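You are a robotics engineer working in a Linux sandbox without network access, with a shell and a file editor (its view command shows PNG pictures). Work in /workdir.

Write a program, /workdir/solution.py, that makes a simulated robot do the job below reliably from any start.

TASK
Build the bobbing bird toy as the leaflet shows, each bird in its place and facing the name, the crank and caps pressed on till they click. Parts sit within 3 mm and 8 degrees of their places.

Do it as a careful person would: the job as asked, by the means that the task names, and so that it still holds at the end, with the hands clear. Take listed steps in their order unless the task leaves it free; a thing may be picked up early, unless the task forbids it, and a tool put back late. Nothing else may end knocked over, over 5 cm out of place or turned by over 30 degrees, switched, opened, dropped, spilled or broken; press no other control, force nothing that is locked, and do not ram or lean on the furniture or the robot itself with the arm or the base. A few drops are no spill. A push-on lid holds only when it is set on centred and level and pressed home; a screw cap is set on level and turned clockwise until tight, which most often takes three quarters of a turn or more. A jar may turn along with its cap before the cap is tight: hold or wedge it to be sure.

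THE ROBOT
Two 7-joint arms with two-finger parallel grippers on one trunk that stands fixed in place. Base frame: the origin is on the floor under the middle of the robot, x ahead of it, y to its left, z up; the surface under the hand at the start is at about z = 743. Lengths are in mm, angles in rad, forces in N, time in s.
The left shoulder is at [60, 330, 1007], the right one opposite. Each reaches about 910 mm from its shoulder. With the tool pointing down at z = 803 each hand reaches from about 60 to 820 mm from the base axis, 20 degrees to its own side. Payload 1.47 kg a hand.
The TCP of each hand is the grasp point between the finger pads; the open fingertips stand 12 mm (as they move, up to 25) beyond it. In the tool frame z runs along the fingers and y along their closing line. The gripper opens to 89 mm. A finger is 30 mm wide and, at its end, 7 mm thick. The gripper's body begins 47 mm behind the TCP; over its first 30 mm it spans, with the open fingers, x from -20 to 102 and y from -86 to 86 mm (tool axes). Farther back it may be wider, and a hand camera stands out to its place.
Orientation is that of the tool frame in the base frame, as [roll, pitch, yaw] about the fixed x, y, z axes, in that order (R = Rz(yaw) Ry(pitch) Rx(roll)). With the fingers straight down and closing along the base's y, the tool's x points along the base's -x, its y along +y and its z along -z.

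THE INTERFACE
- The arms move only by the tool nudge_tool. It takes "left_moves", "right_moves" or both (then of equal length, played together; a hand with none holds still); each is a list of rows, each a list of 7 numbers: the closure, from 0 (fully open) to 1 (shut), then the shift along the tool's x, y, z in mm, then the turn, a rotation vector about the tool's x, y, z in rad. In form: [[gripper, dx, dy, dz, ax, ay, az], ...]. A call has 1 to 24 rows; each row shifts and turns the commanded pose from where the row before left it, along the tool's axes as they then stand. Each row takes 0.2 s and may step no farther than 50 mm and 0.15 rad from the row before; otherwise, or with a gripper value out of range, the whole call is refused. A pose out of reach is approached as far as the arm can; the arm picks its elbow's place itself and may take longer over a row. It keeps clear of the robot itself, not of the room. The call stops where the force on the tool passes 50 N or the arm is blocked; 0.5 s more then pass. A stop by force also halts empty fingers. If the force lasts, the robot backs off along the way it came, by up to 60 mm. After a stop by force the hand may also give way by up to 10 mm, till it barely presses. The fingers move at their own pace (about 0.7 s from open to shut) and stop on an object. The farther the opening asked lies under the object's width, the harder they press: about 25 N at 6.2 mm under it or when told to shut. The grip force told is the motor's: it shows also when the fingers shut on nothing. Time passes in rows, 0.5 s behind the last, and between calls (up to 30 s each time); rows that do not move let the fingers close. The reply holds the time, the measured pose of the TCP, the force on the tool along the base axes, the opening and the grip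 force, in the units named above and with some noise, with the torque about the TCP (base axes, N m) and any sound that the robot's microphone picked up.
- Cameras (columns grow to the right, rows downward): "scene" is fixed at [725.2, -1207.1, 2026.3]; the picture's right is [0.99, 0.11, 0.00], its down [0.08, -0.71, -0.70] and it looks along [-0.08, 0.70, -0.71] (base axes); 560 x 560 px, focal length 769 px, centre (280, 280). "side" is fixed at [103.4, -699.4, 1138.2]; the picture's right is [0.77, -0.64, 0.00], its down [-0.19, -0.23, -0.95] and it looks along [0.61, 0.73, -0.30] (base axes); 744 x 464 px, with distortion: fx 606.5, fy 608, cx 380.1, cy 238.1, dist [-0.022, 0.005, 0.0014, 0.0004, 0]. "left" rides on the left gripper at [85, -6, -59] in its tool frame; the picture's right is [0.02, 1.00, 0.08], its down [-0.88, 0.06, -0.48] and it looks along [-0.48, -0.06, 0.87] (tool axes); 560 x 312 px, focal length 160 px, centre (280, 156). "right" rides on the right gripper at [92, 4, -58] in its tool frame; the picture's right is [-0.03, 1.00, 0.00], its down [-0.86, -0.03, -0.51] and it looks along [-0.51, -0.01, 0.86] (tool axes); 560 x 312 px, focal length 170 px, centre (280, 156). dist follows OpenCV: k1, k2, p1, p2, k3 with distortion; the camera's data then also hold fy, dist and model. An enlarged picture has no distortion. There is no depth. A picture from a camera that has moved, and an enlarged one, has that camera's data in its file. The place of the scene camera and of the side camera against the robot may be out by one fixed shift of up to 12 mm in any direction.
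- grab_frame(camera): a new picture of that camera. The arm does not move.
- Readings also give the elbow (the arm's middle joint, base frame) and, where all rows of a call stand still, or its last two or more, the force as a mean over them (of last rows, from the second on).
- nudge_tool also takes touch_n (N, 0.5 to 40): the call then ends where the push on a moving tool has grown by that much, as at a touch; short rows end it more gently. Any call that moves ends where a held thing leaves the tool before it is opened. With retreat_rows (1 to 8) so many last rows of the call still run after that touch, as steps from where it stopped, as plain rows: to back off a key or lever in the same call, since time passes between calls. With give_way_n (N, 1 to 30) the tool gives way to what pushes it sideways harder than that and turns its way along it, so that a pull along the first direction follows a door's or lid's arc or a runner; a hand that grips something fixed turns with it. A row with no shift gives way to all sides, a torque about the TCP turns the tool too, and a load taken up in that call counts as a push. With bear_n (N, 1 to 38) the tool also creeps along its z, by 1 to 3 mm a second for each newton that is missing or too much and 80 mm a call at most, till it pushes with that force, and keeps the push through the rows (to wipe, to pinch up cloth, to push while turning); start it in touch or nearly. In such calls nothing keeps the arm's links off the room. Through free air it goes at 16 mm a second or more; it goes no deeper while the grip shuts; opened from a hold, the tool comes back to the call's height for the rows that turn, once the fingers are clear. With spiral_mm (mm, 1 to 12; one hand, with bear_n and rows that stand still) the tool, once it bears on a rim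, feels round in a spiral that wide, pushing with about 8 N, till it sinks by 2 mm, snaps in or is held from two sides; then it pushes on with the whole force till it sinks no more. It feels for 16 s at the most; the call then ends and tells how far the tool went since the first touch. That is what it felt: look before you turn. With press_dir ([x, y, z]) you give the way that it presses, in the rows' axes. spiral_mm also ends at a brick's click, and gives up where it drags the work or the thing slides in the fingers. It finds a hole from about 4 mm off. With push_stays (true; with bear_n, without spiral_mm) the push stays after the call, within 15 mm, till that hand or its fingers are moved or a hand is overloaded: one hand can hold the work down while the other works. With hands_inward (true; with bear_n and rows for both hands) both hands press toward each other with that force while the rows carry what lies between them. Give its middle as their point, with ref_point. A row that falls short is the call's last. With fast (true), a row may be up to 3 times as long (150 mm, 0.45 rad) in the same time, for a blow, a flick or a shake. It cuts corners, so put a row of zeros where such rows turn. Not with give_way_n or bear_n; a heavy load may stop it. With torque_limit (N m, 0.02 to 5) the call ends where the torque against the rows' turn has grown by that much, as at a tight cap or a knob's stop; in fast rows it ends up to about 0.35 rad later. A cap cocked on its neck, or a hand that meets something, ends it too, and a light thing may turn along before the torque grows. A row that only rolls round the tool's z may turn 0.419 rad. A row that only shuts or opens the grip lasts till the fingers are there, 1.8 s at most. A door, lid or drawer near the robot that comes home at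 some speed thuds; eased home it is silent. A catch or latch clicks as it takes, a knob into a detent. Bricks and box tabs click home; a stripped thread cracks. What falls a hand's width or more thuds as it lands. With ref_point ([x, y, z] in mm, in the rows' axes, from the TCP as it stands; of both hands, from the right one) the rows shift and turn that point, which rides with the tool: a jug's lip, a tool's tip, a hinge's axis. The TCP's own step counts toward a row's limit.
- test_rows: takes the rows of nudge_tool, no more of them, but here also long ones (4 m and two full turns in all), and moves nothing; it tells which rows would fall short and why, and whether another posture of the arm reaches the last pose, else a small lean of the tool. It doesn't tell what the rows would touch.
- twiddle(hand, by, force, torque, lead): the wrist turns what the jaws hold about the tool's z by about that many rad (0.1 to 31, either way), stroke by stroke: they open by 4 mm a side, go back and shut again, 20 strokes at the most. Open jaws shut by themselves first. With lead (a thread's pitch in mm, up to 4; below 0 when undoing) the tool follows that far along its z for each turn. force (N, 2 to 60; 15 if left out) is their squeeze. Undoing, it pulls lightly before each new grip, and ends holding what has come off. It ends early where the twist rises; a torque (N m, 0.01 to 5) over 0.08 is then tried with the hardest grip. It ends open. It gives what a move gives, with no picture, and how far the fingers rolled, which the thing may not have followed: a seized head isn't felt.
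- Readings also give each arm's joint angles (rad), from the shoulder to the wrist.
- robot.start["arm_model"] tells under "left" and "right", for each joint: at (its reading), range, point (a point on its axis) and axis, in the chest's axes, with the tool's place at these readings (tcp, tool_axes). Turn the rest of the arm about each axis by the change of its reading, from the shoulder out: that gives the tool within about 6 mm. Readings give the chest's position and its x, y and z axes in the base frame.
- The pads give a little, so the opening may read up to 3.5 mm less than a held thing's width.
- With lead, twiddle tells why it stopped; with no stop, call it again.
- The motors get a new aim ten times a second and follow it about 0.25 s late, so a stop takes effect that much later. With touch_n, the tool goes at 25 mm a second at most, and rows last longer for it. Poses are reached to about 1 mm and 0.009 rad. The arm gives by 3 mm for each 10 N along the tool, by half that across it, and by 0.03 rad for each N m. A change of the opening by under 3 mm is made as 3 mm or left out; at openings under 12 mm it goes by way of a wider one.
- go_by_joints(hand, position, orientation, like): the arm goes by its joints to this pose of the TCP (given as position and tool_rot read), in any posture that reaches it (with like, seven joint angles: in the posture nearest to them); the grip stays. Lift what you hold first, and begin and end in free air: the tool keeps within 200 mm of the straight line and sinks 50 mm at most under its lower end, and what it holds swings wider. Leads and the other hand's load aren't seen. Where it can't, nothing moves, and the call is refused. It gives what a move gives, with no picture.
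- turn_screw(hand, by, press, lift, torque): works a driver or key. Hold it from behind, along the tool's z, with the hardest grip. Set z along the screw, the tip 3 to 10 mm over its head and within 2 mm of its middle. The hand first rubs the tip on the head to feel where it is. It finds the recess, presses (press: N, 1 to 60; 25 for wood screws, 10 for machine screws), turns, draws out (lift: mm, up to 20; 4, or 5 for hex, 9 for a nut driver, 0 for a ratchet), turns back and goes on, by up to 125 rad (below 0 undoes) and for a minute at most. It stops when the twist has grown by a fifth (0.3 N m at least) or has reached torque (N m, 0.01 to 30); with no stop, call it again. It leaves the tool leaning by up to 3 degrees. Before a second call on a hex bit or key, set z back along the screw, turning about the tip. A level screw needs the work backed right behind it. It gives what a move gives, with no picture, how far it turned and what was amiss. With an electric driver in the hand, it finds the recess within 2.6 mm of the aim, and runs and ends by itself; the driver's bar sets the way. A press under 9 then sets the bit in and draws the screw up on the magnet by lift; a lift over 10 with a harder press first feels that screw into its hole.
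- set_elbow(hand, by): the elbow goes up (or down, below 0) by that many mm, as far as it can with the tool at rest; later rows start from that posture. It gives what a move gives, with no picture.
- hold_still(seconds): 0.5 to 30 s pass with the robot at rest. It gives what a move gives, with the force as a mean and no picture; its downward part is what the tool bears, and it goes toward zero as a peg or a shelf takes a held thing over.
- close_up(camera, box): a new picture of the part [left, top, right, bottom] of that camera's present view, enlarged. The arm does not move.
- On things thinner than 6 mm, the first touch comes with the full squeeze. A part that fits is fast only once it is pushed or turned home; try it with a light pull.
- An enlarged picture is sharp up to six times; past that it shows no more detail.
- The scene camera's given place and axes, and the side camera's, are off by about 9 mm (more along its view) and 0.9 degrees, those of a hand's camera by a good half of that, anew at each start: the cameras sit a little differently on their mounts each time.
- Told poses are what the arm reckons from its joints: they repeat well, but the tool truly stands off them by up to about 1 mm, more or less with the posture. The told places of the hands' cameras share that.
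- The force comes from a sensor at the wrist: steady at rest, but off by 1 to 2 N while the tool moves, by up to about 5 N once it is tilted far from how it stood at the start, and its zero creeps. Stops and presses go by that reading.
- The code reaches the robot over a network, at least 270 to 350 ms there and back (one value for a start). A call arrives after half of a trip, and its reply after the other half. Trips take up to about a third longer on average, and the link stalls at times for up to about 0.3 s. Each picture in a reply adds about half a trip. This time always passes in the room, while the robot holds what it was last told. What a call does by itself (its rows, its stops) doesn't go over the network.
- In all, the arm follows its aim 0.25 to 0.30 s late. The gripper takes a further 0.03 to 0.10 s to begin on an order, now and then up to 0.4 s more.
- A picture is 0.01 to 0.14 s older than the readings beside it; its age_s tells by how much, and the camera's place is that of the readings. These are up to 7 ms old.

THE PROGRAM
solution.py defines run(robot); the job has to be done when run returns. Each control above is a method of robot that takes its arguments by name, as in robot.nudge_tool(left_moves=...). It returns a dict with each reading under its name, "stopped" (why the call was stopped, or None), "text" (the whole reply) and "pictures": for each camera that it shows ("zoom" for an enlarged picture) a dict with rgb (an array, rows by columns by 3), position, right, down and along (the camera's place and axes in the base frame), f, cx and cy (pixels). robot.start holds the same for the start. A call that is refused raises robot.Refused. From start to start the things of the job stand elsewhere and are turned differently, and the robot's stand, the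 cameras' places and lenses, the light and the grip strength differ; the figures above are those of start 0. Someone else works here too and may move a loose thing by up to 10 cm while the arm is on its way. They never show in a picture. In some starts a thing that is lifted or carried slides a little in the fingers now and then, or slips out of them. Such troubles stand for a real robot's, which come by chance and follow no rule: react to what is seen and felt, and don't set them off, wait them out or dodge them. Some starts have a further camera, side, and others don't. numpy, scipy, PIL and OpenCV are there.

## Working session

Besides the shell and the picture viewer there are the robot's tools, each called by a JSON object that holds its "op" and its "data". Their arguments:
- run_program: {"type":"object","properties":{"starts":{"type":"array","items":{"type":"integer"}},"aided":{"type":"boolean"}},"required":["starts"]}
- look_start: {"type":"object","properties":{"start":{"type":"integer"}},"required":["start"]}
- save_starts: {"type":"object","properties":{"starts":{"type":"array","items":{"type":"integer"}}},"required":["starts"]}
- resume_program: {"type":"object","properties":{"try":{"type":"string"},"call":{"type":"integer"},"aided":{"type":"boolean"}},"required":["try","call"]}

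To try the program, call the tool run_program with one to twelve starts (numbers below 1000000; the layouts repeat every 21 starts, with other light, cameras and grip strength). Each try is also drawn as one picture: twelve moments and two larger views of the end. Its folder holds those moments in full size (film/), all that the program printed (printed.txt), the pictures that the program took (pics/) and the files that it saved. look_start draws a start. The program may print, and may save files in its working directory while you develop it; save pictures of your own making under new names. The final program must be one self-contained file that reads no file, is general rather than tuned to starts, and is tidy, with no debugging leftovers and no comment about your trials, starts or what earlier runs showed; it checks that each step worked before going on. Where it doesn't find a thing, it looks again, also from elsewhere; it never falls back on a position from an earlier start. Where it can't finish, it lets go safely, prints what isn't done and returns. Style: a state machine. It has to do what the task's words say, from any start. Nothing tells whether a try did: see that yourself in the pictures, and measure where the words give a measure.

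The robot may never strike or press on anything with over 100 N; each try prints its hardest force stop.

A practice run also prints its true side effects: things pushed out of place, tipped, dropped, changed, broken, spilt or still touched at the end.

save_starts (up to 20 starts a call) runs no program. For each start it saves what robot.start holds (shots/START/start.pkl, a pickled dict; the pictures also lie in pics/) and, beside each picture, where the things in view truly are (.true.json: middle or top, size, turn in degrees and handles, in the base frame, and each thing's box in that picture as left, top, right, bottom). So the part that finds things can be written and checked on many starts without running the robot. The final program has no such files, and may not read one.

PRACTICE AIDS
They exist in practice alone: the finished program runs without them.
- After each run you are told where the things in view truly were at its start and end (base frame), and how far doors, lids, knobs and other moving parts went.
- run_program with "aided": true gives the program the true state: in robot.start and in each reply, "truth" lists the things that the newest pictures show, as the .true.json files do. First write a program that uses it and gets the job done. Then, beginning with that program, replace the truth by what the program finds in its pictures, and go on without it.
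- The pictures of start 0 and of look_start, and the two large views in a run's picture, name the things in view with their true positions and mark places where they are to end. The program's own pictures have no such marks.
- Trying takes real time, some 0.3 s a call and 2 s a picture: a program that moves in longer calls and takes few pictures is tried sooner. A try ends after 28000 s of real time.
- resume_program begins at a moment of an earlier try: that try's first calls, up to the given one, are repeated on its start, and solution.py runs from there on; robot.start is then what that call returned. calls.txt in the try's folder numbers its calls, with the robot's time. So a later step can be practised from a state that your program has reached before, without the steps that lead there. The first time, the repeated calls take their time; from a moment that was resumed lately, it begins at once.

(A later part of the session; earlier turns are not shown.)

```bash
cd /workdir && cat src/d_vision.py src/e_arm.py
```

```text
# --------------------------------------------------------------------------- pictures


def camera_pose(data):
    """The camera's pose as a picture's data tell it."""
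    along = unit(data["along"])
    return frames(data["position"], unit(np.cross(data["down"], along)), along)


class Picture:
    """One picture, with its camera's pose and the bodies that may hide something in it."""

    SHADES = 100  # kept for each unit of the Lab colours

    def __init__(self, data, pose, screens=(), mat_tint=0.0):
        self.pose, self.screens, self.mat_tint = pose, list(screens), mat_tint
        self.f, self.centre = data["f"], np.array([data["cx"], data["cy"]]) - 0.5
        self.rgb = np.asarray(data["rgb"], np.uint8)
        self.size = np.array(self.rgb.shape[1::-1])
        lab = cv2.GaussianBlur(cv2.cvtColor(self.rgb / np.float32(255), cv2.COLOR_RGB2Lab), (0, 0), 0.7)
        self.lab = np.int16(lab * np.float32([1, 1.5, 1.5]) * self.SHADES)

    @property
    def eye(self):
        return self.pose[:3, 3]

    def project(self, points):
        local = (points - self.eye) @ self.pose[:3, :3]
        return self.centre + self.f * local[..., :2] / np.maximum(local[..., 2:], 1e-3)

    def holds(self, pixels, border=2):
        return np.all((pixels >= border) & (pixels <= self.size - 1 - border), axis=-1)

    def pixels_per_mm(self, point):
        return self.f / max((point - self.eye) @ self.pose[:3, 2], 1.0)

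    def shows(self, points, screens=(), margin=0.5):
        """Whether points lie in the picture and nothing known stands before them."""
        seen = self.holds(self.project(points))
        for shape, pose in self.screens + list(screens):
            back = inv(pose)
            seen[seen] = ~shape.hides(apply(back, points[seen]), apply(back, self.eye), margin)
        return seen

    def colours(self, points):
        return sample(self.rgb, self.project(points)) / 255

    def tints(self, points):
        return -np.diff(np.log(self.colours(points) + 0.02), axis=-1)

    def painted(self, points, tints):
        """How well (0 to 1) the colours seen at some points agree with a paint, or each with its own."""
        tints = np.asarray(tints)
        return 1 / (1 + (norm((self.tints(points) - self.mat_tint - tints[..., :2]) / tints[..., 2:]) / 2.4) ** 6)

    def edge_map(self, low, high, reach):
        """For each of eight directions, how clear an edge runs within reach (pixels) of each pixel in a window."""
        reach, window = int(np.clip(round(reach), 1, 12)), self.lab[low[1]:high[1] + 1, low[0]:high[0] + 1]
        dx, dy = (cv2.Sobel(window, cv2.CV_32F, *order, scale=1 / 8 / self.SHADES) for order in ((1, 0), (0, 1)))
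        even, odd = (dy * dy - dx * dx) @ np.ones(3, np.float32), (-2 * dx * dy) @ np.ones(3, np.float32)
        power = np.hypot(even, odd) + 1e-6
        clarity = np.clip(1.3 * (power ** 0.5 - 0.7) / (power ** 0.5 + 1.5), 0, 1)
        disc = cv2.getStructuringElement(cv2.MORPH_ELLIPSE, (2 * reach + 1, 2 * reach + 1))
        layers = []
        for angle in np.arange(8, dtype=np.float32) * np.float32(np.pi / 4):
            layer = np.uint8(255 * clarity * np.clip(2.5 * (even * np.cos(angle) + odd * np.sin(angle)) / power - 1.2, 0, 1))
            near = cv2.blur(cv2.dilate(layer, disc), (reach | 1, reach | 1))
            layers.append(cv2.addWeighted(near, 0.78, layer, 0.22, 0))
        return np.array(layers)


def sample(image, pixels):
    """An image's values between its pixels, for an array of pixels of any form."""
    flat = pixels.reshape(-1, 2).astype(np.float32)
    padded = np.zeros((len(flat) // 1024 + 1, 1024, 2), np.float32)
    padded.reshape(-1, 2)[:len(flat)] = flat
    values = cv2.remap(image, padded, None, cv2.INTER_LINEAR, borderMode=cv2.BORDER_REPLICATE)
    return values.reshape((-1,) + image.shape[2:])[:len(flat)].reshape(pixels.shape[:-1] + image.shape[2:])


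class Outline:
    """The edges of a posed shape that a picture should show, and the picture's edges near them."""

    PEAKS = 3

    def __init__(self, picture, shape, pose, screens=()):
        index, weights = shape.seen_edges(apply(inv(pose), picture.eye))
        world = apply(pose, shape.points[index])
        seen = picture.shows(world, screens)
        self.picture, self.index, world = picture, index[seen], world[seen]
        self.points = shape.points[self.index]
        self.pixels = picture.project(world)
        along = picture.project(world + 0.1 * shape.tangents[self.index] @ pose[:3, :3].T) - self.pixels
        self.along = unit(along)
        self.across = self.along[:, ::-1] * [1, -1]
        self.weights = weights[seen] * shape.lengths[self.index] * norm(along) * 10

    def find_edges(self, reach):
        """Notes the clearest edges of the same direction within reach (pixels) of each sample."""
        steps = np.arange(-int(reach) - 2, int(reach) + 3)
        grid = (self.pixels[:, None, None] + self.across[:, None, None] * steps[:, None]
                + self.along[:, None, None] * np.array([-1.5, 0, 1.5])[:, None, None])
        colours = sample(self.picture.lab, grid) / np.float32(Picture.SHADES)
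        profile = colours.mean(1)
        slope = norm(profile[:, 2:] - profile[:, :-2]) / 2
        askew = norm(colours[:, 2, 2:-2] - colours[:, 0, 2:-2]) / 3
        before, here, after = slope[:, :-2], slope[:, 1:-1], slope[:, 2:]
        peak = (here > before) & (here >= after) & (askew < 0.6 * here)
        offsets = steps[2:-2] + 0.5 * (before - after) / np.minimum(before - 2 * here + after, -1e-6)
        strength = np.where(peak, np.maximum(here - 0.7, 0) / (here + 1.5), 0)
        best = np.argsort(-strength, axis=1)[:, :self.PEAKS]
        self.strength = np.take_along_axis(strength, best, 1)
        self.offsets = np.where(self.strength > 0, np.take_along_axis(offsets, best, 1), 0)
        return self

    def moved_by(self, pose):
        """How far (pixels) each sample moves across its edge when the shape takes this pose."""
        return dot(self.picture.project(apply(pose, self.points)) - self.pixels, self.across)

    def misses(self, moved, spread):
        """The distance from each moved sample to its likeliest edge, and how likely that edge is."""
        gaps = self.offsets - moved[..., None]
        belief = self.strength / (1 + (gaps / spread) ** 2) ** 2
        best = belief.argmax(-1)[..., None]
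        return np.take_along_axis(gaps, best, -1)[..., 0], np.take_along_axis(belief, best, -1)[..., 0]


def fit_edges(pictures, shape, place, doubts, reaches, screens=(), slack=0.3):
    """Finds the values x for which the shape, posed by place(x, picture), lies on the pictures' edges.

    doubts tell how far each value may stray from 0, reaches (mm) how far edges are sought round by
    round, and slack (mm) how far a camera may stand off its place. Returns x, and for each picture
    the share of the outline that was found.
    """
    n = len(doubts)
    doubts = np.r_[doubts, np.full(3 * len(pictures), slack)]
    x = np.zeros(len(doubts))

    def posed(values, k):
        return shift(*values[n + 3 * k:n + 3 * k + 3]) @ place(values[:n], pictures[k])

    for reach in reaches:
        views = []
        for k, picture in enumerate(pictures):
            pose = posed(x, k)
            zoom = picture.pixels_per_mm(apply(pose, shape.centre))
            outline = Outline(picture, shape, pose, screens).find_edges(max(reach * zoom, 2.5))
            slopes = np.zeros((len(outline.points), len(x)))
            for j in [*range(n), *range(n + 3 * k, n + 3 * k + 3)]:
                slopes[:, j] = outline.moved_by(posed(x + 1e-4 * np.eye(len(x))[j], k)) / 1e-4
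            views.append((outline, slopes, max(reach * zoom / 2, 0.8)))
        step = np.zeros(len(x))
        for _ in range(6):
            matrix, pull = np.diag(doubts ** -2.0), -x / doubts ** 2
            for outline, slopes, spread in views:
                moved = slopes @ step
                gaps, belief = outline.misses(moved, spread)
                weights = 0.3 * belief * outline.weights / spread ** 2
                matrix += slopes.T @ (slopes * weights[:, None])
                pull += slopes.T @ (weights * (gaps + moved))
            step = np.linalg.solve(matrix, pull)
        x += step
    found = [np.sum(outline.weights * np.minimum(outline.misses(slopes @ step, 2 * spread)[1] / 0.4, 1))
             / max(outline.weights.sum(), 20) for outline, slopes, spread in views]
    return x[:n], np.array(found)


def nudged(pose, x, about):
    """A pose shifted by x[:3] and turned by x[3:6] about a point given in its own axes."""
    return shift(*x[:3]) @ turn(x[3:6], apply(pose, about)) @ pose



def match_edges(picture, shape, poses, spots, reach, count=64):
    """How much of the shape's outline a picture has, for each pose shifted to each of some nearby spots."""
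    middle, corners = spots.mean(0), apply(poses, shape.corners).reshape(-1, 3)
    bounds = zip(spots.min(0) + corners.min(0) - reach, spots.max(0) + corners.max(0) + reach)
    pixels = np.clip(picture.project(np.array(list(itertools.product(*bounds)))), 0, picture.size - 1).astype(int)
    low, high = pixels.min(0), pixels.max(0)
    layers = picture.edge_map(low, high, reach * picture.pixels_per_mm(middle))
    shifts, centre = np.float32((spots - middle) @ picture.pose[:3, :3]), np.float32(picture.centre + 0.5 - low)
    scores = np.zeros((len(poses), len(spots)))
    for k, pose in enumerate(inv(picture.pose) @ shift(*middle) @ poses):
        index, weights = shape.edges_toward(inv(pose)[:3, 3])
        points, tangents = apply(pose, shape.points[index]), shape.tangents[index] @ pose[:3, :3].T
        along = tangents[:, :2] - points[:, :2] * tangents[:, 2:] / points[:, 2:]
        run = np.cumsum(weights * shape.lengths[index] * norm(along))
        picked = np.searchsorted(run, (np.arange(count) + 0.5) * run[-1] / count)
        direction = np.round(np.arctan2(along[picked, 1], along[picked, 0]) * 8 / np.pi).astype(int) % 8
        x, y, z = np.float32(points[picked]).T[:, None] + shifts.T[..., None]
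        columns = np.clip(picture.f * x / z + centre[0], 0, layers.shape[2] - 1).astype(int)
        rows = np.clip(picture.f * y / z + centre[1], 0, layers.shape[1] - 1).astype(int)
        scores[k] = layers[direction, rows, columns].mean(1) / 255
    return scores


def search(pictures, shape, poses, spots, reach, screens=(), count=1):
    """The likeliest distinct placings of a shape: one of the poses, shifted to one of the spots."""
    scores, views = np.zeros((len(poses), len(spots)), np.float32), np.full(len(spots), 0.3)
    cells = np.unique(spots[:, :2] // (40 * reach), axis=0, return_inverse=True)[1].ravel()
    middles = spots + apply(poses, shape.centre[None]).mean(0)
    for picture in pictures:
        seen = picture.shows(middles, screens)
        views += seen
        for cell in np.unique(cells[seen]):
            chosen = seen & (cells == cell)
            scores[:, chosen] += match_edges(picture, shape, poses, spots[chosen], reach)
    best, found = scores.max(0, initial=0) / views, []
    while len(found) < count and best.max(initial=0) > 0:
        k = best.argmax()
        found.append((best[k], shift(*spots[k]) @ poses[scores[:, k].argmax()]))
        best[norm(spots - spots[k]) < 4 * reach] = 0
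    return found


def grid(xs, ys, step, z=0.0):
    """Points spread over a level rectangle."""
    x, y = np.mgrid[xs[0]:xs[1] + 1e-6:step, ys[0]:ys[1] + 1e-6:step].reshape(2, -1)
    return np.c_[x, y, np.full(len(x), z)]


def headings(pose, degrees):
    """A pose turned about the upright through the origin by each of some angles."""
    return np.array([turn(Z * angle) @ pose for angle in np.radians(degrees)])

# --------------------------------------------------------------------------- arms

UPPER_ARM, UPPER_BEND, FOREARM, FOREARM_BEND = 297.7, 0.1773, 351.2, 0.2225
WRIST_OFFSET, WRIST_RADIUS, TOOL_LENGTH, WIDEST_GAP = 76.0, 65, 247.0, 88.9
JOINT_GIVE = np.array([0.3, 0.7, 1.7, 1.3, 0.3, 0.6, 3.0]) / 1e6  # rad for each N mm


def solve_joints(shoulder, tool):
    """For tool poses: the joint angles (elbow up, signs of the right arm), the strain and points in the wrist.

    The strain is 0 well inside the arm's range and above 1 where the pose should not be asked for.
    """
    axis, x_axis = tool[..., :3, 2], tool[..., :3, 0]
    flange = tool[..., :3, 3] - TOOL_LENGTH * axis - shoulder
    hinge = unit(np.cross(Z, flange))
    for _ in range(8):
        out = unit(np.cross(axis, hinge))
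        wrist = flange - WRIST_OFFSET * out
        span = np.clip(norm(wrist), 100, UPPER_ARM + FOREARM - 0.1)
        slope = angle_between(Z, wrist)
        lean = slope - np.arccos((UPPER_ARM ** 2 + span ** 2 - FOREARM ** 2) / (2 * UPPER_ARM * span)) - UPPER_BEND
        dip = slope + np.arccos((FOREARM ** 2 + span ** 2 - UPPER_ARM ** 2) / (2 * FOREARM * span)) + FOREARM_BEND
        ahead = unit(wrist * [1, 1, 0])
        side = np.cross(Z, ahead)
        forearm = np.sin(dip)[..., None] * ahead + np.cos(dip)[..., None] * Z
        hinge, last_hinge = unit(np.cross(forearm, axis)), hinge
    swivel = np.arctan2(dot(np.cross(side, hinge), forearm), dot(side, hinge))
    nod = angle_between(forearm, axis)
    roll = np.arctan2(dot(np.cross(out, x_axis), axis), dot(out, x_axis))
    joints = np.stack([np.arctan2(ahead[..., 1], ahead[..., 0]), lean, 0 * lean, dip - lean, swivel, nod, roll], -1)
    strain = np.max([0 * lean, (norm(wrist) - 590) / 48, (300 - norm(wrist[..., :2])) / 100, (0.6 - nod) / 0.35,
                     (abs(swivel) - 1.1) / 0.35, (abs(roll) - 2.7) / 0.32, norm(hinge - last_hinge) / 0.01], axis=0)
    return joints, strain, shoulder + np.stack([flange, wrist, wrist - 100 * forearm], -2)


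def arm_places(shoulder, joints):
    """The tool's pose at some joint angles, and balls (middle, radius) that enclose the arm."""
    upper = shift(*shoulder) @ turn(Z * joints[0]) @ turn(Y * joints[1]) @ turn(Z * joints[2]) @ shift(52.5, 0, 293)
    fore = upper @ turn(Y * joints[3]) @ shift(-77.5, 0, 342.5) @ turn(Z * joints[4])
    tool = fore @ turn(Y * joints[5]) @ shift(-WRIST_OFFSET, 0, TOOL_LENGTH) @ turn(Z * (joints[6] + np.pi))
    balls = [(*upper[:3, 3], 100), (*fore[:3, 3], 75)]
    balls += [(*apply(fore, (0, 0, -back)), 70) for back in (70, 140, 210, 280)]
    balls += [(*apply(tool, (0, 0, -back)), 55) for back in (120, 165, 210, 255)]
    balls += [(*apply(tool, middle), 45) for middle in ((0, 0, -5), (0, 50, -60), (0, -50, -60), (85, 0, -75))]
    return tool, np.array(balls)


def fingertip(gap):
    """How far the fingertips stand beyond the TCP at an opening."""
    return np.sqrt(55.0 ** 2 - (gap / 2 - 9) ** 2) - 29.9


def hand_bulk(gap, mount):
    """The gripper at an opening, with its camera, in the tool's axes."""
    tip, half, solids = fingertip(gap), gap / 2, []
    for side in (-1, 1):
        for width, ys, zs in ((16, (0, 7), (-42, 0)), (13, (5, 12), (-42, -11)), (16, (1, 20), (-56, -38))):
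            solids.append(box((-width, width), side * (half + np.array(ys)), tip + np.array(zs)))
        links = [(half + 4, tip - 46), (half + 20, tip - 42), (half + 34, tip - 56), (64 + half / 2, -50 - half / 4),
                 (64 + half / 2, -64 - half / 4), (50, -100), (15, -80)]
        solids.append(Solid([(x, side * y, z) for x in (-16, 16) for y, z in links]))
    solids.append(Solid([(a * x, b * y, z) for a in (-1, 1) for b in (-1, 1)
                         for x, y, z in ((20, 55, -36), (38, 52, -125), (38, 40, -150))]))
    solids += [box((-64, -30), (-22, 22), (-140, -78)), lathe([(55, -150), (55, -200)], None, sides=8)]
    camera = box((-15, 15), (-15, 15), (-28, 4)).moved(mount)
    root = box((25, 40), (-8, 8), (-135, -112))
    solids += [camera, Solid(np.vstack([root.corners, (camera.corners + 2 * camera.centre) / 3]))]
    return Bulk(solids)


def straight_way(start, goal, count):
    """Evenly spaced poses that lead from one pose to another."""
    change = inv(start) @ goal
    return [start @ shift(*change[:3, 3] * share) @ turn(rotvec(change) * share)
            for share in np.arange(1, count + 1) / count]


def play(ways, **options):
    """One call that takes one hand, or both, through poses: a row for each."""
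    moves = {}
    for arm, way in ways.items():
        changes = inv(np.array([arm.aim, *way[:-1]])) @ way
        rows = np.c_[np.full(len(way), arm.closure), changes[:, :3, 3], rotvec(changes)]
        moves[arm.side + "_moves"] = rows.tolist()
    reply = next(iter(ways)).robot.nudge_tool(**moves, **options)
    for arm, way in ways.items():
        arm.note(reply)
        if arm.stopped:
            passed = [pose for pair in zip([arm.aim, *way], way) for pose in straight_way(*pair, 30)]
            arm.aim = min(passed, key=lambda pose: np.sum(((pose - arm.pose) * [50, 50, 50, 1]) ** 2))
        else:
            arm.aim = way[-1]
        if norm(arm.force) < 4 and norm((arm.aim - arm.pose)[:3, 3]) > 6:
            LOG("AIM LOST", (arm.aim - arm.pose)[:3, 3])
            arm.aim = arm.pose


class Trouble(Exception):
    """A step did not go as it should."""


class Arm:
    """One arm, with its gripper and its camera. pose is where the tool is, aim where it is told to be."""

    def __init__(self, robot, side):
        start = robot.start
        self.robot, self.side, self.sign = robot, side, 1 if side == "left" else -1
        self.mirror = np.array([-self.sign, 1] * 3 + [-self.sign])
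        self.shoulder = np.add(start["chest position"], start["arm_model"][side]["point"][0])
        self.lens = Picture(start["pictures"][side], camera_pose(start["pictures"][side]))
        self.closure, self.load, self.mat_tint, self.clicks = 0.0, None, 0.0, 0
        self.mishaps = []  # tool poses at which something went wrong
        self.note(start)
        self.aim = self.pose
        self.told_mount = inv(self.pose) @ self.lens.pose
        self.set_mount(self.told_mount)

    def set_mount(self, mount):
        self.mount, self.hands = mount, {}

    def hand(self, gap):
        """The gripper's bulk at an opening, and points all over it."""
        gap = int(np.clip(round(gap), 0, WIDEST_GAP))
        if gap not in self.hands:
            bulk = hand_bulk(gap, self.mount)
            points = [solid.corners for solid in bulk.solids]
            for solid in bulk.solids:
                skin, normals = solid.skin_samples(5.5)
                points += [np.array(solid.edge_samples(8))[:, :3], solid.skin_samples(20)[0],
                           skin[(skin[:, 2] > -85) & (normals[:, 2] > -0.2)]]
            points = np.vstack(points)
            self.hands[gap] = bulk, points[bulk.distance(points) > -0.5]
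        return self.hands[gap]

    def outer_points(self):
        """Points all over the gripper as it is now and over what it holds, in the tool's axes."""
        held = [apply(self.load.in_hand, self.load.shape.skin)] if self.load else []
        return np.vstack([self.hand(self.gap)[1], *held])

    def view_from(self, tool):
        """A stand-in for the picture from a tool pose, to tell what would be in view."""
        view = copy.copy(self.lens)
        view.pose, view.screens = tool @ self.mount, [(self.hand(self.gap)[0], tool)]
        if self.load:
            view.screens.append((self.load.shape, tool @ self.load.in_hand))
        return view

    def note(self, reply):
        self.pose = shift(*reply[self.side + "_position"])
        self.pose[:3, :3] = Rotation.from_euler("xyz", reply[self.side + "_tool_rot"]).as_matrix()
        self.joints = np.array(reply[self.side + "_joint angles"]) * self.mirror
        self.force, self.gap = np.array(reply[self.side + "_ft_force"]), reply[self.side + "_finger_gap"]
        self.stopped = reply["stopped"]
        self.clicks += any(sound in str(reply.get("heard")) for sound in ("snap", "click"))
        if self.load:
            self.load.pose = self.pose @ self.load.in_hand

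    def strain(self, poses, terrain=None):
        """How awkward tool poses are for the arm; infinite where its wrist would meet a terrain."""
        _, strain, wrists = solve_joints(self.shoulder, poses)
        return np.where(terrain.clears(wrists, WRIST_RADIUS), strain, np.inf) if terrain else strain

    def raised(self, pose, level):
        """A pose lifted to at least some height, and drawn toward the shoulder if it is then too far."""
        pose = shift(0, 0, max(level - pose[2, 3], 0)) @ pose
        inward = unit((self.shoulder - pose[:3, 3]) * [1, 1, 0])
        choices = np.array([shift(*inward * step) @ pose for step in range(0, 150, 5)])
        return choices[np.argmin(np.maximum(self.strain(choices), 1))]

    def pushing(self, pose, point, force):
        """The aim that keeps the tool in a pose although the arm gives as it pushes on a point."""
        tool, contact = arm_places(self.shoulder, self.joints)[0], apply(inv(pose), point)
        levers = [apply(arm_places(self.shoulder, self.joints + step)[0], contact) - apply(tool, contact)
                  for step in np.eye(7) / 1e4]
        bent = arm_places(self.shoulder, self.joints + JOINT_GIVE * 1e4 * (levers @ force))[0]
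        give = 0.15 * (force + pose[:3, 2] * (pose[:3, 2] @ force))
        twist = 3e-5 * np.cross(point - pose[:3, 3], force)
        return nudged(pose @ inv(tool) @ bent, [*give, *twist], (0, 0, 0))

    def glide(self, *goals, pace=30.0, **options):
        """Moves in straight lines through some poses, by so many mm a row."""
        way = []
        for start, goal in zip((self.aim, *goals), goals):
            change = inv(start) @ goal
            way += straight_way(start, goal, int(max(norm(change[:3, 3]) / pace, norm(rotvec(change)) / 0.1)) + 1)
        for first in range(0, len(way), 24):
            play({self: way[first:first + 24]}, **options)
            if self.stopped:
                break

    def move_to(self, *goals, **options):
        """Glides through free air."""
        self.glide(*goals, **options)
        if self.stopped:
            raise Trouble("the %s hand was stopped: %s" % (self.side, self.stopped))

    def settle_at(self, goal, point, way):
        """Goes to a pose and trims it till a point that rides with the tool is true across a way."""
        aim = goal
        for allowed in (0.45, 0.55, 0.7, np.inf):
            self.move_to(aim, pace=10)
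            error = point - apply(self.pose @ inv(goal), point)
            error -= way * (way @ error)
            LOG("settle", error, 1000 * rotvec(goal @ inv(self.pose)))
            if norm(error) < allowed:
                break
            aim = shift(*0.8 * error) @ aim

    def rock(self, pose, point, way, radius, twist):
        """Bears lightly on a point and circles and twists round it, so that a part caught on a rim slips in."""
        bearing, across = self.pushing(pose, point, 4 * way), radius * unit(np.cross(way, X + Y + Z))
        shares = np.minimum(4 * np.sin(np.linspace(0, np.pi, 17)) ** 2, 1)
        play({self: [shift(*apply(turn(way * (0.8 * row + 2 * radius)), share * across))
                     @ turn(way * twist * share * np.sin(row * np.pi / 8), point) @ bearing
                     for row, share in enumerate(shares)]})

    def swing_to(self, goal, joints=None, splits=2):
        """Goes by the joints. A wide or refused swing is made in halves, and at last the tool is led along it."""
        joints = solve_joints(self.shoulder, goal)[0] if joints is None else joints
        way = np.array([arm_places(self.shoulder, between)[0] for between in np.linspace(self.joints, joints, 9)])
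        first, middle, last = way[::4, :3, 3]
        made = False
        if norm(middle - (first + last) / 2) < 110 and middle[2] > min(first[2], last[2]) - 35:
            angles = Rotation.from_matrix(goal[:3, :3]).as_euler("xyz")
            with suppress(self.robot.Refused):
                self.note(self.robot.go_by_joints(hand=self.side, position=goal[:3, 3].tolist(),
                                                  orientation=angles.tolist(), like=(joints * self.mirror).tolist()))
                self.aim, made = self.pose if self.stopped else goal, True
        if not made and splits:
            self.swing_to(way[4], (self.joints + joints) / 2, splits - 1)
            self.swing_to(goal, joints, splits - 1)
        elif not made:
            self.glide(*way[1:-1], goal)
        if self.stopped:
            raise Trouble("the %s hand was stopped: %s" % (self.side, self.stopped))

    def set_gap(self, gap):
        self.closure = float(np.clip(1 - gap / WIDEST_GAP, 0, 1))
        play({self: [self.aim] * 2})

    def look(self, points, detail=0.0):
        """A picture of the part of the view that holds some points, with at least so many pixels a mm."""
        lens, camera = self.lens, self.pose @ self.mount
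        local = apply(inv(camera), points)
        pixels = lens.centre + 0.5 + lens.f * local[:, :2] / np.maximum(local[:, 2:], 20)
        low, high = np.clip([pixels.min(0), pixels.max(0)], 0, lens.size)
        zoom = np.clip(detail * np.median(local[:, 2]) / lens.f, 1, 6)
        tiles = np.maximum(np.ceil((high - low) * zoom / lens.size - 0.1), 1).astype(int)
        tile = lens.size / np.clip(np.min(tiles * lens.size / np.maximum(high - low, 1)), tiles.max(), 6)
        corner = np.clip((low + high - tiles * tile) / 2, 0, np.maximum(lens.size - tiles * tile, 0))
        shots = []
        for row, column in np.ndindex(tiles[1], tiles[0]):
            left_top = corner + tile * (column, row)
            box_ = np.minimum([left_top, left_top + tile], lens.size).ravel().tolist()
            shots.append(self.robot.close_up(camera=self.side, box=box_)["pictures"]["zoom"])
        rows = [np.hstack([shot["rgb"] for shot in shots[k:k + tiles[0]]]) for k in range(0, len(shots), tiles[0])]
        tool = camera_pose(shots[0]) @ inv(self.told_mount)
        return Picture({**shots[0], "rgb": np.vstack(rows)}, tool @ self.mount,
                       [(self.hand(self.gap)[0], tool)], self.mat_tint)
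```

```bash
cd /workdir && cat src/f_bench.py src/g_sight.py
```

```text
# --------------------------------------------------------------------------- the bench

WORK_PLACE = np.array([640.0, 0.0, 752.0])  # before the robot, a board's thickness above the table
HARDEST_PRESS = 41.0


class Terrain:
    """A height map, by the millimetre, of all that a hand has to stay above."""

    ORIGIN, SIZE = np.array([100, -850]), np.array([1000, 1700])

    def __init__(self, heights, bodies):
        self.heights, self.grown = np.float32(heights + np.zeros(self.SIZE, np.float32)), {}
        for bulk, pose in bodies:
            for solid in bulk.solids:
                corners, planes = apply(pose, solid.corners)[:, :2] - self.ORIGIN, solid.planes @ inv(pose)
                low, high = np.clip([corners.min(0), corners.max(0) + 1], 0, self.SIZE).astype(int)
                x, y = np.ogrid[low[0]:high[0], low[1]:high[1]]
                top, bottom = 1e6, -1e6
                for a, b, c, d in planes:
                    level = -(a * (x + self.ORIGIN[0]) + b * (y + self.ORIGIN[1]) + d) / (c + 1e-9)
                    top, bottom = (np.minimum(top, level), bottom) if c > -1e-9 else (top, np.maximum(bottom, level))
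                self.heights[x, y] = np.maximum(self.heights[x, y], np.where(top >= bottom, top, 0))

    def height(self, points, margin=0):
        """The greatest height within a margin (mm) round each point."""
        if margin not in self.grown:
            form = cv2.MORPH_ELLIPSE if margin < 20 else cv2.MORPH_RECT
            self.grown[margin] = cv2.dilate(self.heights, cv2.getStructuringElement(form, (2 * margin + 1,) * 2))
        cells = np.clip((points[..., :2] + (0.5 - self.ORIGIN)).astype(int), 0, self.SIZE - 1)
        return self.grown[margin][cells[..., 0], cells[..., 1]]

    def room(self, points, margin):
        """How far the lowest of some points stays above it."""
        return (points[..., 2] - self.height(points, margin)).min(-1)

    def clears(self, points, radius):
        """Whether balls round all of some points stay above it."""
        return self.room(points, radius) > radius


def surroundings(scale, leeway):
    """The room that is left to the leaflet behind the board and to whatever stands beside it."""
    depth = BOARD_HALF[0] * scale + 24 - leeway
    leaflet = [(depth + x, y, z) for y in (-260, 290) for x, z in ((0, -20), (0, 0), (143, 270), (290, 270))]
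    heap = [(64 + 3 * leeway, -20), (64 + 3 * leeway, 2 * leeway), (44 + 3 * leeway, 31 + 2 * leeway)]
    return Bulk([Solid(leaflet), lathe(heap, None, -76, -450, 12), box((-250, 400), (-900, -530), (-20, 300)),
                 box((-900, 400), (555, 1000), (-20, 1500)), box((depth + 158, 600), (-900, 900), (-20, 1500))])


def ball_points(centre, radius):
    return centre + radius * unit([p for p in itertools.product((-1, 0, 1), repeat=3) if any(p)])


class Bench:
    """Both arms and what is known of the things before them; moves the hands about safely."""

    def __init__(self, robot):
        self.arms = [Arm(robot, "left"), Arm(robot, "right")]
        self.chance = np.random.default_rng(0)
        self.parts = []
        self.cramped = False  # whether the hands have to make do with less leeway
        self.set_board(shift(*WORK_PLACE), 1.0, unknown_height=115)

    def set_board(self, pose, scale, unknown_height=0.0):
        """Notes where the board lies; until the parts are found, anything up to some height may be on it."""
        self.board, self.scale, self.fixtures = pose, scale, fixtures_shape(scale)
        slab = Bulk([box(*np.outer(BOARD_HALF * scale, (-1, 1)), (-20, 0))])
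        self.floor = Terrain(pose[2, 3] - BOARD_THICKNESS * scale, [(slab, pose)])
        self.grounds = [Terrain(self.floor.heights + unknown_height, [(surroundings(scale, leeway), pose)]).heights
                        for leeway in (12, 0)]

    def other(self, arm):
        return self.arms[1 - self.arms.index(arm)]

    def bodies(self, but=()):
        """The shapes and poses of the board's fixtures and of the parts whose places are known."""
        parts = [part for part in self.parts if part.pose is not None and part not in but]
        return [(self.fixtures, self.board)] + [(part.shape, part.pose) for part in parts]

    def terrain(self, but=()):
        return Terrain(self.grounds[self.cramped], self.bodies([*but, *(arm.load for arm in self.arms)]))

    def grounded(self, part):
        """A part's pose, lifted by as much as it seems to be sunk into the board or the table."""
        corners = apply(part.pose, part.shape.corners)
        return shift(0, 0, max(self.floor.height(corners).min() - corners[:, 2].min(), 0)) @ part.pose

    def elbow_room(self, arm, joints, other_joints):
        """The least distance between the two arms."""
        mine, theirs = arm_places(arm.shoulder, joints)[1], arm_places(self.other(arm).shoulder, other_joints)[1]
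        return np.min(norm(mine[:, None, :3] - theirs[:, :3]) - mine[:, 3:] - theirs[:, 3])

    def travel(self, arm, goal, make_room=True):
        """Takes a hand to a pose: up as far as needed, across by the joints, and down."""
        terrain, other, points = self.terrain(), self.other(arm), arm.outer_points()
        for level in np.arange(min(arm.pose[2, 3], goal[2, 3]), self.board[2, 3] + 480, 20):
            start, end = arm.raised(arm.pose, level), arm.raised(goal, level)
            now, first, last = solve_joints(arm.shoulder, np.array([arm.pose, start, end]))[0]
            way = np.linspace(arm.joints + wrap(first - now), last, 25)
            tools, balls = map(np.array, zip(*(arm_places(arm.shoulder, joints) for joints in way)))
            if terrain.room(apply(tools, points), 12).min() > 12 and terrain.clears(balls[:, 1, :3], WRIST_RADIUS - 10):
                break
        else:
            raise Trouble("no free way for the %s hand" % arm.side)
        crowded = min(self.elbow_room(arm, joints, other.joints) for joints in way[::2]) < 10
        if crowded and make_room:
            self.rest(other)
        if start[2, 3] > arm.pose[2, 3] + 1:
            arm.move_to(start)
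        arm.swing_to(end)
        if end[2, 3] > goal[2, 3] + 1:
            arm.move_to(goal, pace=10, touch_n=10)

    def resting_pose(self, arm):
        """Out of the other hand's way, with the camera toward the board."""
        place = (430, self.board[1, 3] / 2 + 320 * arm.sign, self.board[2, 3] + 300)
        return frames(place, unit((-0.7, 0.7 * arm.sign, 0)), -Z) @ turn(-0.3 * Y)

    def rest(self, arm):
        if norm(arm.pose[:3, 3] - self.resting_pose(arm)[:3, 3]) > 20:
            self.travel(arm, self.resting_pose(arm), make_room=False)

    def viewpoints(self, arm, points, distance, count, tries=2500):
        """Some tool poses from which the camera sees the points past the fingers, each from another side."""
        axis = unit(np.c_[self.chance.uniform(-0.5, 0.5, (tries, 2)), -np.ones(tries)])
        tools = frames(0.0, unit(np.cross(axis, self.chance.normal(size=(tries, 3)))), axis)
        top, bottom = -np.arctan(arm.lens.centre[1] / arm.lens.f), 0.2
        aims = self.chance.normal((0, (top + bottom) / 2), (0.2, 0.08), (tries, 2))
        aims = apply(arm.mount, distance * unit(np.c_[np.tan(aims), np.ones(tries)]))
        tools[:, :3, 3] = points.mean(0) - np.einsum("nij,nj->ni", tools[:, :3, :3], aims)
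        terrain = self.terrain()
        tools = tools[arm.strain(tools, terrain) < 0.8]
        tools = tools[terrain.room(apply(tools, arm.hand(arm.gap)[1][::4]), 12) > 30]
        if not len(tools):
            raise Trouble("the %s hand finds no place to look from" % arm.side)
        cameras = tools @ arm.mount
        local, rays = apply(inv(cameras), points), unit(points - cameras[:, None, :3, 3])
        rise = np.arctan2(local[..., 1], local[..., 2])
        worth = (rise > top) * (rise < bottom) * np.clip(-3 * rays[..., 2] - 1.3, 0.01, 1)
        novelty, chosen = np.full(worth.shape, 2.0), []
        for _ in range(count):
            k = np.argmax(np.sum(worth * novelty, axis=1) * (1 + 0.1 * rays[..., 2].mean(1)))
            apart = norm(rays - rays[k]) + norm(tools[:, None, :3, 2] - tools[k, :3, 2])
            novelty = np.minimum(novelty, apart + 2 * (1 - worth[k]))
            chosen.append(k)
        rolls = solve_joints(arm.shoulder, tools[chosen])[0][:, 6]
        return tools[chosen][np.argsort(rolls * np.sign(rolls.mean() - arm.joints[6]))]

    def vantage(self, arm, tool, parts, points):
        """A tool pose with a free way to a given one, from which neither hand nor load hides some parts and points."""
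        terrain, bulk, tools = self.terrain(), apply(tool, arm.outer_points()), [tool]
        for rise, aside in itertools.product((0, 30), grid((-90, 90), (-90, 90), 30)):
            pose, way = shift(*aside + rise * Z) @ tool, np.linspace(0 * aside, aside, 9)[:, None] + rise * Z
            if terrain.room(bulk + way, 10).min() > 10 and arm.strain(pose, terrain) <= max(arm.strain(tool), 1):
                tools.append(pose)

        def worth(pose):
            view = arm.view_from(pose)
            shares = [exposure(view, part.shape, part.pose, self.bodies([part, arm.load])) for part in parts]
            shares.append(view.shows(points, self.bodies([*parts, arm.load])).mean() ** 2)
            return np.sum(np.sqrt(shares)) - norm((pose - tool)[:3, 3]) / 200

        return max(tools, key=worth)

    def look(self, arm, points, detail=0.0):
        picture, other = arm.look(points, detail), self.other(arm)
        picture.screens.append((other.hand(other.gap)[0], other.pose))
        return picture

    def look_at(self, arm, shape, pose, margin=12):
        return self.look(arm, np.vstack([apply(pose, shape.corners) + step for step in ball_points(0, margin)]))

    def look_round(self, centre, radius, count, detail=1.6):
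        """Pictures of a place from several sides, by the nearer of the empty hands."""
        arm = min(self.arms, key=lambda arm: (bool(arm.load), norm(centre - arm.shoulder)))
        points, pictures = ball_points(centre, radius), []
        self.rest(self.other(arm))
        arm.set_gap(WIDEST_GAP)
        for pose in self.viewpoints(arm, points, 110 + 1.4 * radius, count):
            self.travel(arm, pose)
            pictures.append(self.look(arm, points, detail))
        return pictures


def press_home(pushes, travel):
    """Pushes harder step by step till something clicks, and eases off again.

    Each push is an arm, a point and a way. The first one presses, and may go so many mm; a second holds against it.
    """
    anchors, (presser, _, inward) = {arm: arm.pose for arm, _, _ in pushes}, pushes[0]
    clicks, sideways = presser.clicks, np.zeros(3)
    for force in range(8, 70, 5):
        play({arm: straight_way(arm.aim, arm.pushing(anchors[arm], point, force * way + sideways), 3)
              for arm, point, way in pushes})
        gone = sum((arm.pose - anchors[arm])[:3, 3] @ way for arm, _, way in pushes)
        felt = -presser.force @ inward
        LOG("press", force, felt, gone, *[(arm.pose - anchors[arm])[:3, 3] for arm in anchors])
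        if presser.clicks > clicks or presser.stopped or felt > HARDEST_PRESS or gone > travel:
            break
        if len(pushes) == 1:
            sideways += 0.6 * (presser.force + felt * inward)
    play({arm: straight_way(arm.aim, arm.pose, 5) for arm in anchors})


# --------------------------------------------------------------------------- finding things

SURE, LIKELY = 0.72, 0.58  # likeness at which a sighting is trusted at once, and when nothing better shows


def stretch(factor):
    return np.diag([factor, factor, factor, 1.0])


def find_board(pictures, height):
    """The board's pose and scale: its mat is the dark oblong with bright table all round."""
    step, shape, best = 5, mat_shape(1.0), (-np.inf,)
    inner, outer = (tuple(((2 * BOARD_HALF[::-1] * share + extra) // step).astype(int) | 1)
                    for share, extra in ((0.98, 0), (0.98, 70)))
    for heading in headings(np.eye(4), np.arange(-30, 31, 3)):
        points = apply(shift(640, 0, height) @ heading, grid((-400, 400), (-750, 750), step))
        brightness, views = np.zeros((2, len(points)))
        for picture in pictures:
            seen, red = picture.shows(points), picture.colours(points)[:, 0]
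            brightness += seen * np.clip(red / np.percentile(red[seen], 75) - 0.72, -0.2, 0.2)
            views += seen
        chart = (brightness / np.maximum(views, 1)).reshape(800 // step + 1, -1)
        within, around = (cv2.boxFilter(chart, -1, size, normalize=False, borderType=cv2.BORDER_CONSTANT).ravel()
                          for size in (inner, outer))
        contrast = around - 1.4 * within
        if contrast.max() > best[0]:
            best = (contrast.max(), shift(*points[contrast.argmax()]) @ heading)
    pose = best[1]

    def place(x, picture):
        return shift(*x[:3]) @ pose @ turn(Z * x[3]) @ stretch(0.98 + x[4])

    x, found = fit_edges(pictures, shape, place, [30, 30, 3, 0.1, 0.03], (25, 15, 8, 5), slack=4)
    return place([*x[:4], 0.02], None), 0.98 + x[4], found.max()


def fit_pose(pictures, shape, pose, doubts, reaches, screens=()):
    """The pose near a given one that lies on the pictures' edges; doubts are for its shift and its turn."""
    def place(x, _=None):
        return nudged(pose, x, shape.centre)

    slack = 0.6 if len(pictures) > 1 else 0.01
    return place(fit_edges(pictures, shape, place, doubts, reaches, screens, slack)[0])


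def free_doubts(shape):
    return [10, 10, 10] + [10 / shape.radius] * 3


def level_doubts(shape):
    return [10, 10, 0.01, 1e-5, 1e-5, 10 / shape.radius]


def calibrate(pictures, hands, frame, scale):
    """Finds how the cameras truly sit on the hands, from pictures of the frame from many sides and ranges.

    hands tells for each picture which of the two took it. Returns a correction of each camera's pose,
    the frame's pose, the kit's scale, and the share of the frame's outline found in each picture.
    """
    shape, sighted = frame_shape(scale), []
    poses = headings(shift(*-frame[:3, 3]) @ frame, np.add.outer((0, 180), range(-6, 7, 3)).ravel())
    for picture in pictures:
        ray = unit(picture.eye - apply(frame, shape.centre))
        spots = np.vstack([frame[:3, 3] + grid((-27, 27), (-27, 27), 3) + ray * depth for depth in range(-32, 33, 8)])
        scores = match_edges(picture, shape, poses, spots, 3)
        pose = shift(*spots[scores.max(0).argmax()]) @ poses[scores.max(1).argmax()]
        sighted.append(fit_pose([picture], shape, pose, free_doubts(shape), (4, 2, 1)))
    sighted = np.array(sighted)
    turns = np.arctan2(sighted[:, :3, 0] @ frame[:3, 1], sighted[:, :3, 0] @ frame[:3, 0])
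    frame = frame @ turn(Z * (np.median(wrap(2 * turns)) / 2 + np.pi * (np.cos(turns).sum() < 0)))

    def correction(x, hand):
        return shift(*x[5 + 6 * hand:8 + 6 * hand]) @ turn(x[8 + 6 * hand:11 + 6 * hand])

    def standing(x):
        return frame @ shift(*x[:3]) @ turn(Z * x[3])

    def place(x, picture):
        camera = picture.pose @ correction(x, hands[pictures.index(picture)])
        return picture.pose @ inv(camera) @ standing(x) @ stretch(1 + x[4])

    def misses(x):
        apart = [(picture.project(apply(place(x, picture), shape.corners))
                  - picture.project(apply(pose, shape.corners))) / picture.pixels_per_mm(pose[:3, 3])
                 for picture, pose in zip(pictures, sighted)]
        return np.r_[np.ravel(apart), x / doubts]

    doubts = np.array([30, 30, 30, 0.1, 0.05] + ([8] * 3 + [0.012] * 3) * 2)
    rough = least_squares(misses, 0 * doubts, x_scale=doubts, loss="soft_l1", f_scale=0.5, max_nfev=40).x
    fine, found = fit_edges(pictures, shape, lambda x, picture: place(rough + x, picture), doubts, (2, 1, 0.7))
    x = rough + fine
    return [correction(x, hand) for hand in (0, 1)], standing(x), scale * (1 + x[4]), found


def outline_found(pictures, shape, pose, screens=()):
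    """The share of a posed shape's outline that the pictures have; of several, each may be aimed a little amiss."""
    found = whole = 0.0
    for picture in pictures:
        zoom = picture.pixels_per_mm(apply(pose, shape.centre))
        spread, amiss = max(zoom, 1.6), 0.005 * picture.f * (len(pictures) > 1)
        outline = Outline(picture, shape, pose, screens).find_edges(2 * spread + amiss)
        shifts = grid((-1, 1), (-1, 1), 0.25)[:, :2]
        belief = outline.misses(amiss * shifts @ outline.across.T, spread)[1]
        found += np.max(np.minimum(belief / 0.4, 1) @ outline.weights * (1 - 0.08 * dot(shifts, shifts))) / zoom
        whole += outline.weights.sum() / zoom
    return found / max(whole, shape.radius)


def skin_in_view(picture, shape, pose, screens):
    """Which of a posed shape's skin points face the camera, and which of them the picture shows."""
    eye = apply(inv(pose), picture.eye)
    facing = dot(shape.normals, unit(eye - shape.skin)) > 0.3
    facing[facing] = ~shape.hides(shape.skin[facing], eye, -0.2)
    seen = facing.copy()
    seen[facing] = picture.shows(apply(pose, shape.skin[facing]), screens)
    return facing, seen


def exposure(picture, shape, pose, screens):
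    """The share of a posed shape that is in a picture's view."""
    facing, seen = skin_in_view(picture, shape, pose, screens)
    return seen.sum() / max(facing.sum(), 1)


def likeness(pictures, shape, pose, screens=()):
    """How well (0 to 1) the pictures show the shape in a pose, by its outline and by its paints."""
    skin, tints = apply(pose, shape.skin), np.array([TINTS[paint] for paint in shape.paints])
    painted = whole = 0.0
    for picture in pictures:
        seen = skin_in_view(picture, shape, pose, screens)[1]
        painted += picture.painted(skin[seen], tints[seen]).sum()
        whole += seen.sum()
    return outline_found(pictures, shape, pose, screens) * min(0.4 + painted / max(whole, 1), 1)


def best_fit(pictures, shape, start, doubts, screens):
    """The likeness and pose of a shape that lies near a given pose; a poor fit is sought again from farther off."""
    best = (-1, start)
    for reaches in ((4, 2, 1, 0.6), (9, 6, 4, 2, 1, 0.6), (15, 12, 9, 6, 4, 2, 1, 0.6)):
        if best[0] < 0.85:
            pose = fit_pose(pictures, shape, start, doubts, reaches, screens)
            best = max(best, (likeness(pictures, shape, pose, screens) - (reaches[0] - 4) / 200, pose), key=lambda fit: fit[0])
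    return best


def fit_in_fingers(picture, tool, shape, in_hand, screens):
    """How a part sits in the fingers, how much of it is found, and whether it has slid or turned between them."""
    def fit(start, doubts):
        def place(x, _=None):
            return tool @ shift(*x[:3]) @ turn(x[3:], (0, 0, 15)) @ start

        x = fit_edges([picture], shape, place, doubts, (3, 1.5, 0.8, 0.5), screens, 0.01)[0]
        return inv(tool) @ place(x), outline_found([picture], shape, place(x), screens), norm(x * [1, 1, 1, 20, 20, 20])

    best = fit(in_hand, [0.5, 0.3, 0.5, 0.02, 0.03, 0.02])
    slid = best[1] < 0.7 or best[2] > 1.2
    if slid:
        poses = np.array([tool @ turn(Y * angle, (0, 0, 15)) @ in_hand for angle in np.radians(range(-45, 46, 3))])
        slides = grid((-14, 14), (-8, 20), 1)[:, [0, 2, 1]] @ tool[:3, :3].T
        scores = match_edges(picture, shape, shift(*-tool[:3, 3]) @ poses, tool[:3, 3] + slides, 1)
        starts = [inv(tool) @ shift(*slides[scores[k].argmax()]) @ poses[k] for k in np.argsort(-scores.max(1))[:4]]
        fits = [fit(start, [5, 0.5, 5, 0.04, 0.3, 0.04]) for start in [best[0], *starts]]
        best = max(fits, key=lambda found: found[1] + 0.05 * (found is fits[0]))
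    return *best[:2], slid


def right_way_round(pictures, part, pose, screens):
    """Some parts look much the same when they are turned; one small feature tells which way they point."""
    shape = part.shape
    if part.kind == "camshaft":
        turns, feature = spins(apply(turn(Z * CAM_PHASES[1]), X), 2), shape.solids[1:2]
    elif part.kind == "frame":
        turns, feature = spins(Z, 2), [solid for solid in shape.solids if solid.paint == "pale"]
    elif part.kind == "crank" and abs(pose[2, 2]) < 0.3:
        turns, feature = spins(Z, 24), shape.solids[1:]
    elif part.kind == "deck":
        return max(pose @ spins(Z, 2), key=lambda way: likeness(pictures, shape, way, screens))
    else:
        return pose
    rest = Bulk([solid for solid in shape.solids if solid not in feature])
    feature = Shape(feature, step=1.0)
    return max(pose @ turns, key=lambda way: likeness(pictures, feature, way, [*screens, (rest, way)]))


def bedded(shape, pose, terrain):
    """A level pose lifted and tipped as uneven ground under the shape asks."""
    skin, middle = apply(pose, shape.skin), apply(pose, shape.centre)
    lift = np.maximum(terrain.height(skin) - skin[:, 2], terrain.height(skin).min() - skin[:, 2].min() - 5)
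    levers = np.c_[np.ones(len(skin)), (skin - middle)[:, :2]]
    rise, along_x, along_y = linprog([1, 0, 0], -levers, -lift, bounds=[(None, None), (-0.4, 0.4), (-0.4, 0.4)]).x
    return nudged(pose, [0, 0, rise, along_y, -along_x, 0], shape.centre)


def sightings(pictures, part, spots, screens, terrain, count):
    """Pairs of likeness and pose, the best first, for where a part may lie on one of some spots."""
    shape, found = part.shape, []
    reach = 4 if shape.radius > 60 else 2
    spots = spots[np.all(spots[:, :2] // 2 % (reach // 2) == 0, axis=1)]
    for rank, underside in enumerate(part.undersides):
        poses = part.lying(underside)
        middles = spots + np.minimum(apply(poses[0], shape.centre), 12 if part.kind == "frame" else 40)
        probes = middles + np.outer((0, 16) if part.kind == "bird" else 0, Z)[:, None]
        votes, views = np.zeros((2, len(spots)))
        for picture in pictures:
            seen = picture.shows(middles, screens)
            votes += seen * picture.painted(probes, TINTS[part.paint]).max(0)
            views += seen
        for _, rough in search(pictures, shape, poses, spots[votes > 0.45 * views], reach, screens, count + 1):
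            near = [picture for picture in pictures if picture.shows(apply(rough, shape.corners)).mean() > 0.5]
            reaches = (1.5 * reach, reach, 2, 1)
            level = fit_pose(near, shape, rough, level_doubts(shape), reaches, screens)
            found.append((likeness(near, shape, level, screens) - 0.02 * bool(rank), level))
            for start in [level] + [bedded(shape, rough, terrain)] * (reach > 2):
                pose = fit_pose(near, shape, start, free_doubts(shape), reaches, screens)
                found.append((likeness(near, shape, pose, screens) - 0.02 * bool(rank) - 0.04, pose))
    return sorted(found, key=lambda sighting: -sighting[0])


def joined(part, members):
    """The shape of a part together with others that are built into it."""
    solids = [solid.moved(inv(part.pose) @ member.pose) for member in members for solid in member.shape.solids]
    return Shape(part.shape.solids + solids, step=3.0) if members else part.shape


def find_toy(pictures, frame, members, height):
    """Where the frame has gone, with the parts that are built into it; its old pose if it isn't seen."""
    toy = joined(frame, members)
    spots = grid((-130, 130), (-130, 130), 5, height) + frame.pose[:3, 3] * [1, 1, 0]
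    for _, rough in search(pictures, toy, headings(np.eye(4), range(0, 360, 5)), spots, 4, count=4):
        pose = fit_pose(pictures, toy, rough, level_doubts(toy), (6, 4, 2, 1))
        pose = pose if len(members) > 1 else right_way_round(pictures, frame, pose, [])
        LOG("toy", likeness(pictures, toy, pose), pose[:3, 3])
        if likeness(pictures, toy, pose) > LIKELY:
            return pose
    return frame.pose


def read_bird_order(picture, sheet):
    """The birds' paints from the far end to the crank, as the leaflet's view from above has them.

    sheet is the leaflet's pose, with x up the page and y to its left. Also tells how sure (0 to 1) that is.
    """
    middles, best = apply(sheet, grid((10, 110), (-230, 230), 2)), (0, None)
    for pitch in (25, 28, 31):
        columns = [middles[:, None] + [sheet[:3, :3] @ (up, -k * pitch / 2, 0) for up in (-6, 0, 6)]
                   for k in range(-3, 4)]
        light = [picture.colours(column).mean((1, 2)) for column in columns]
        deck = np.mean([picture.painted(column, TINTS["dark"]) for column in columns[::2]], axis=(0, 2))
        deck *= picture.shows(columns[0][:, 1]) & picture.shows(columns[-1][:, 1])
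        birds = [{"red": picture.painted(columns[k], TINTS["red"]).mean(1),
                  "green": picture.painted(columns[k], TINTS["green"]).mean(1),
                  "pale": np.clip(2 * light[k] / (np.max(light[::2], axis=0) + 0.01) - 2, 0, 1)} for k in (1, 3, 5)]
        for order in itertools.permutations(BIRD_NAMES):
            sureness = np.max(deck * np.prod([bird[paint] for bird, paint in zip(birds, order)], axis=0))
            best = max(best, (sureness, order), key=lambda reading: reading[0])
    return best
```

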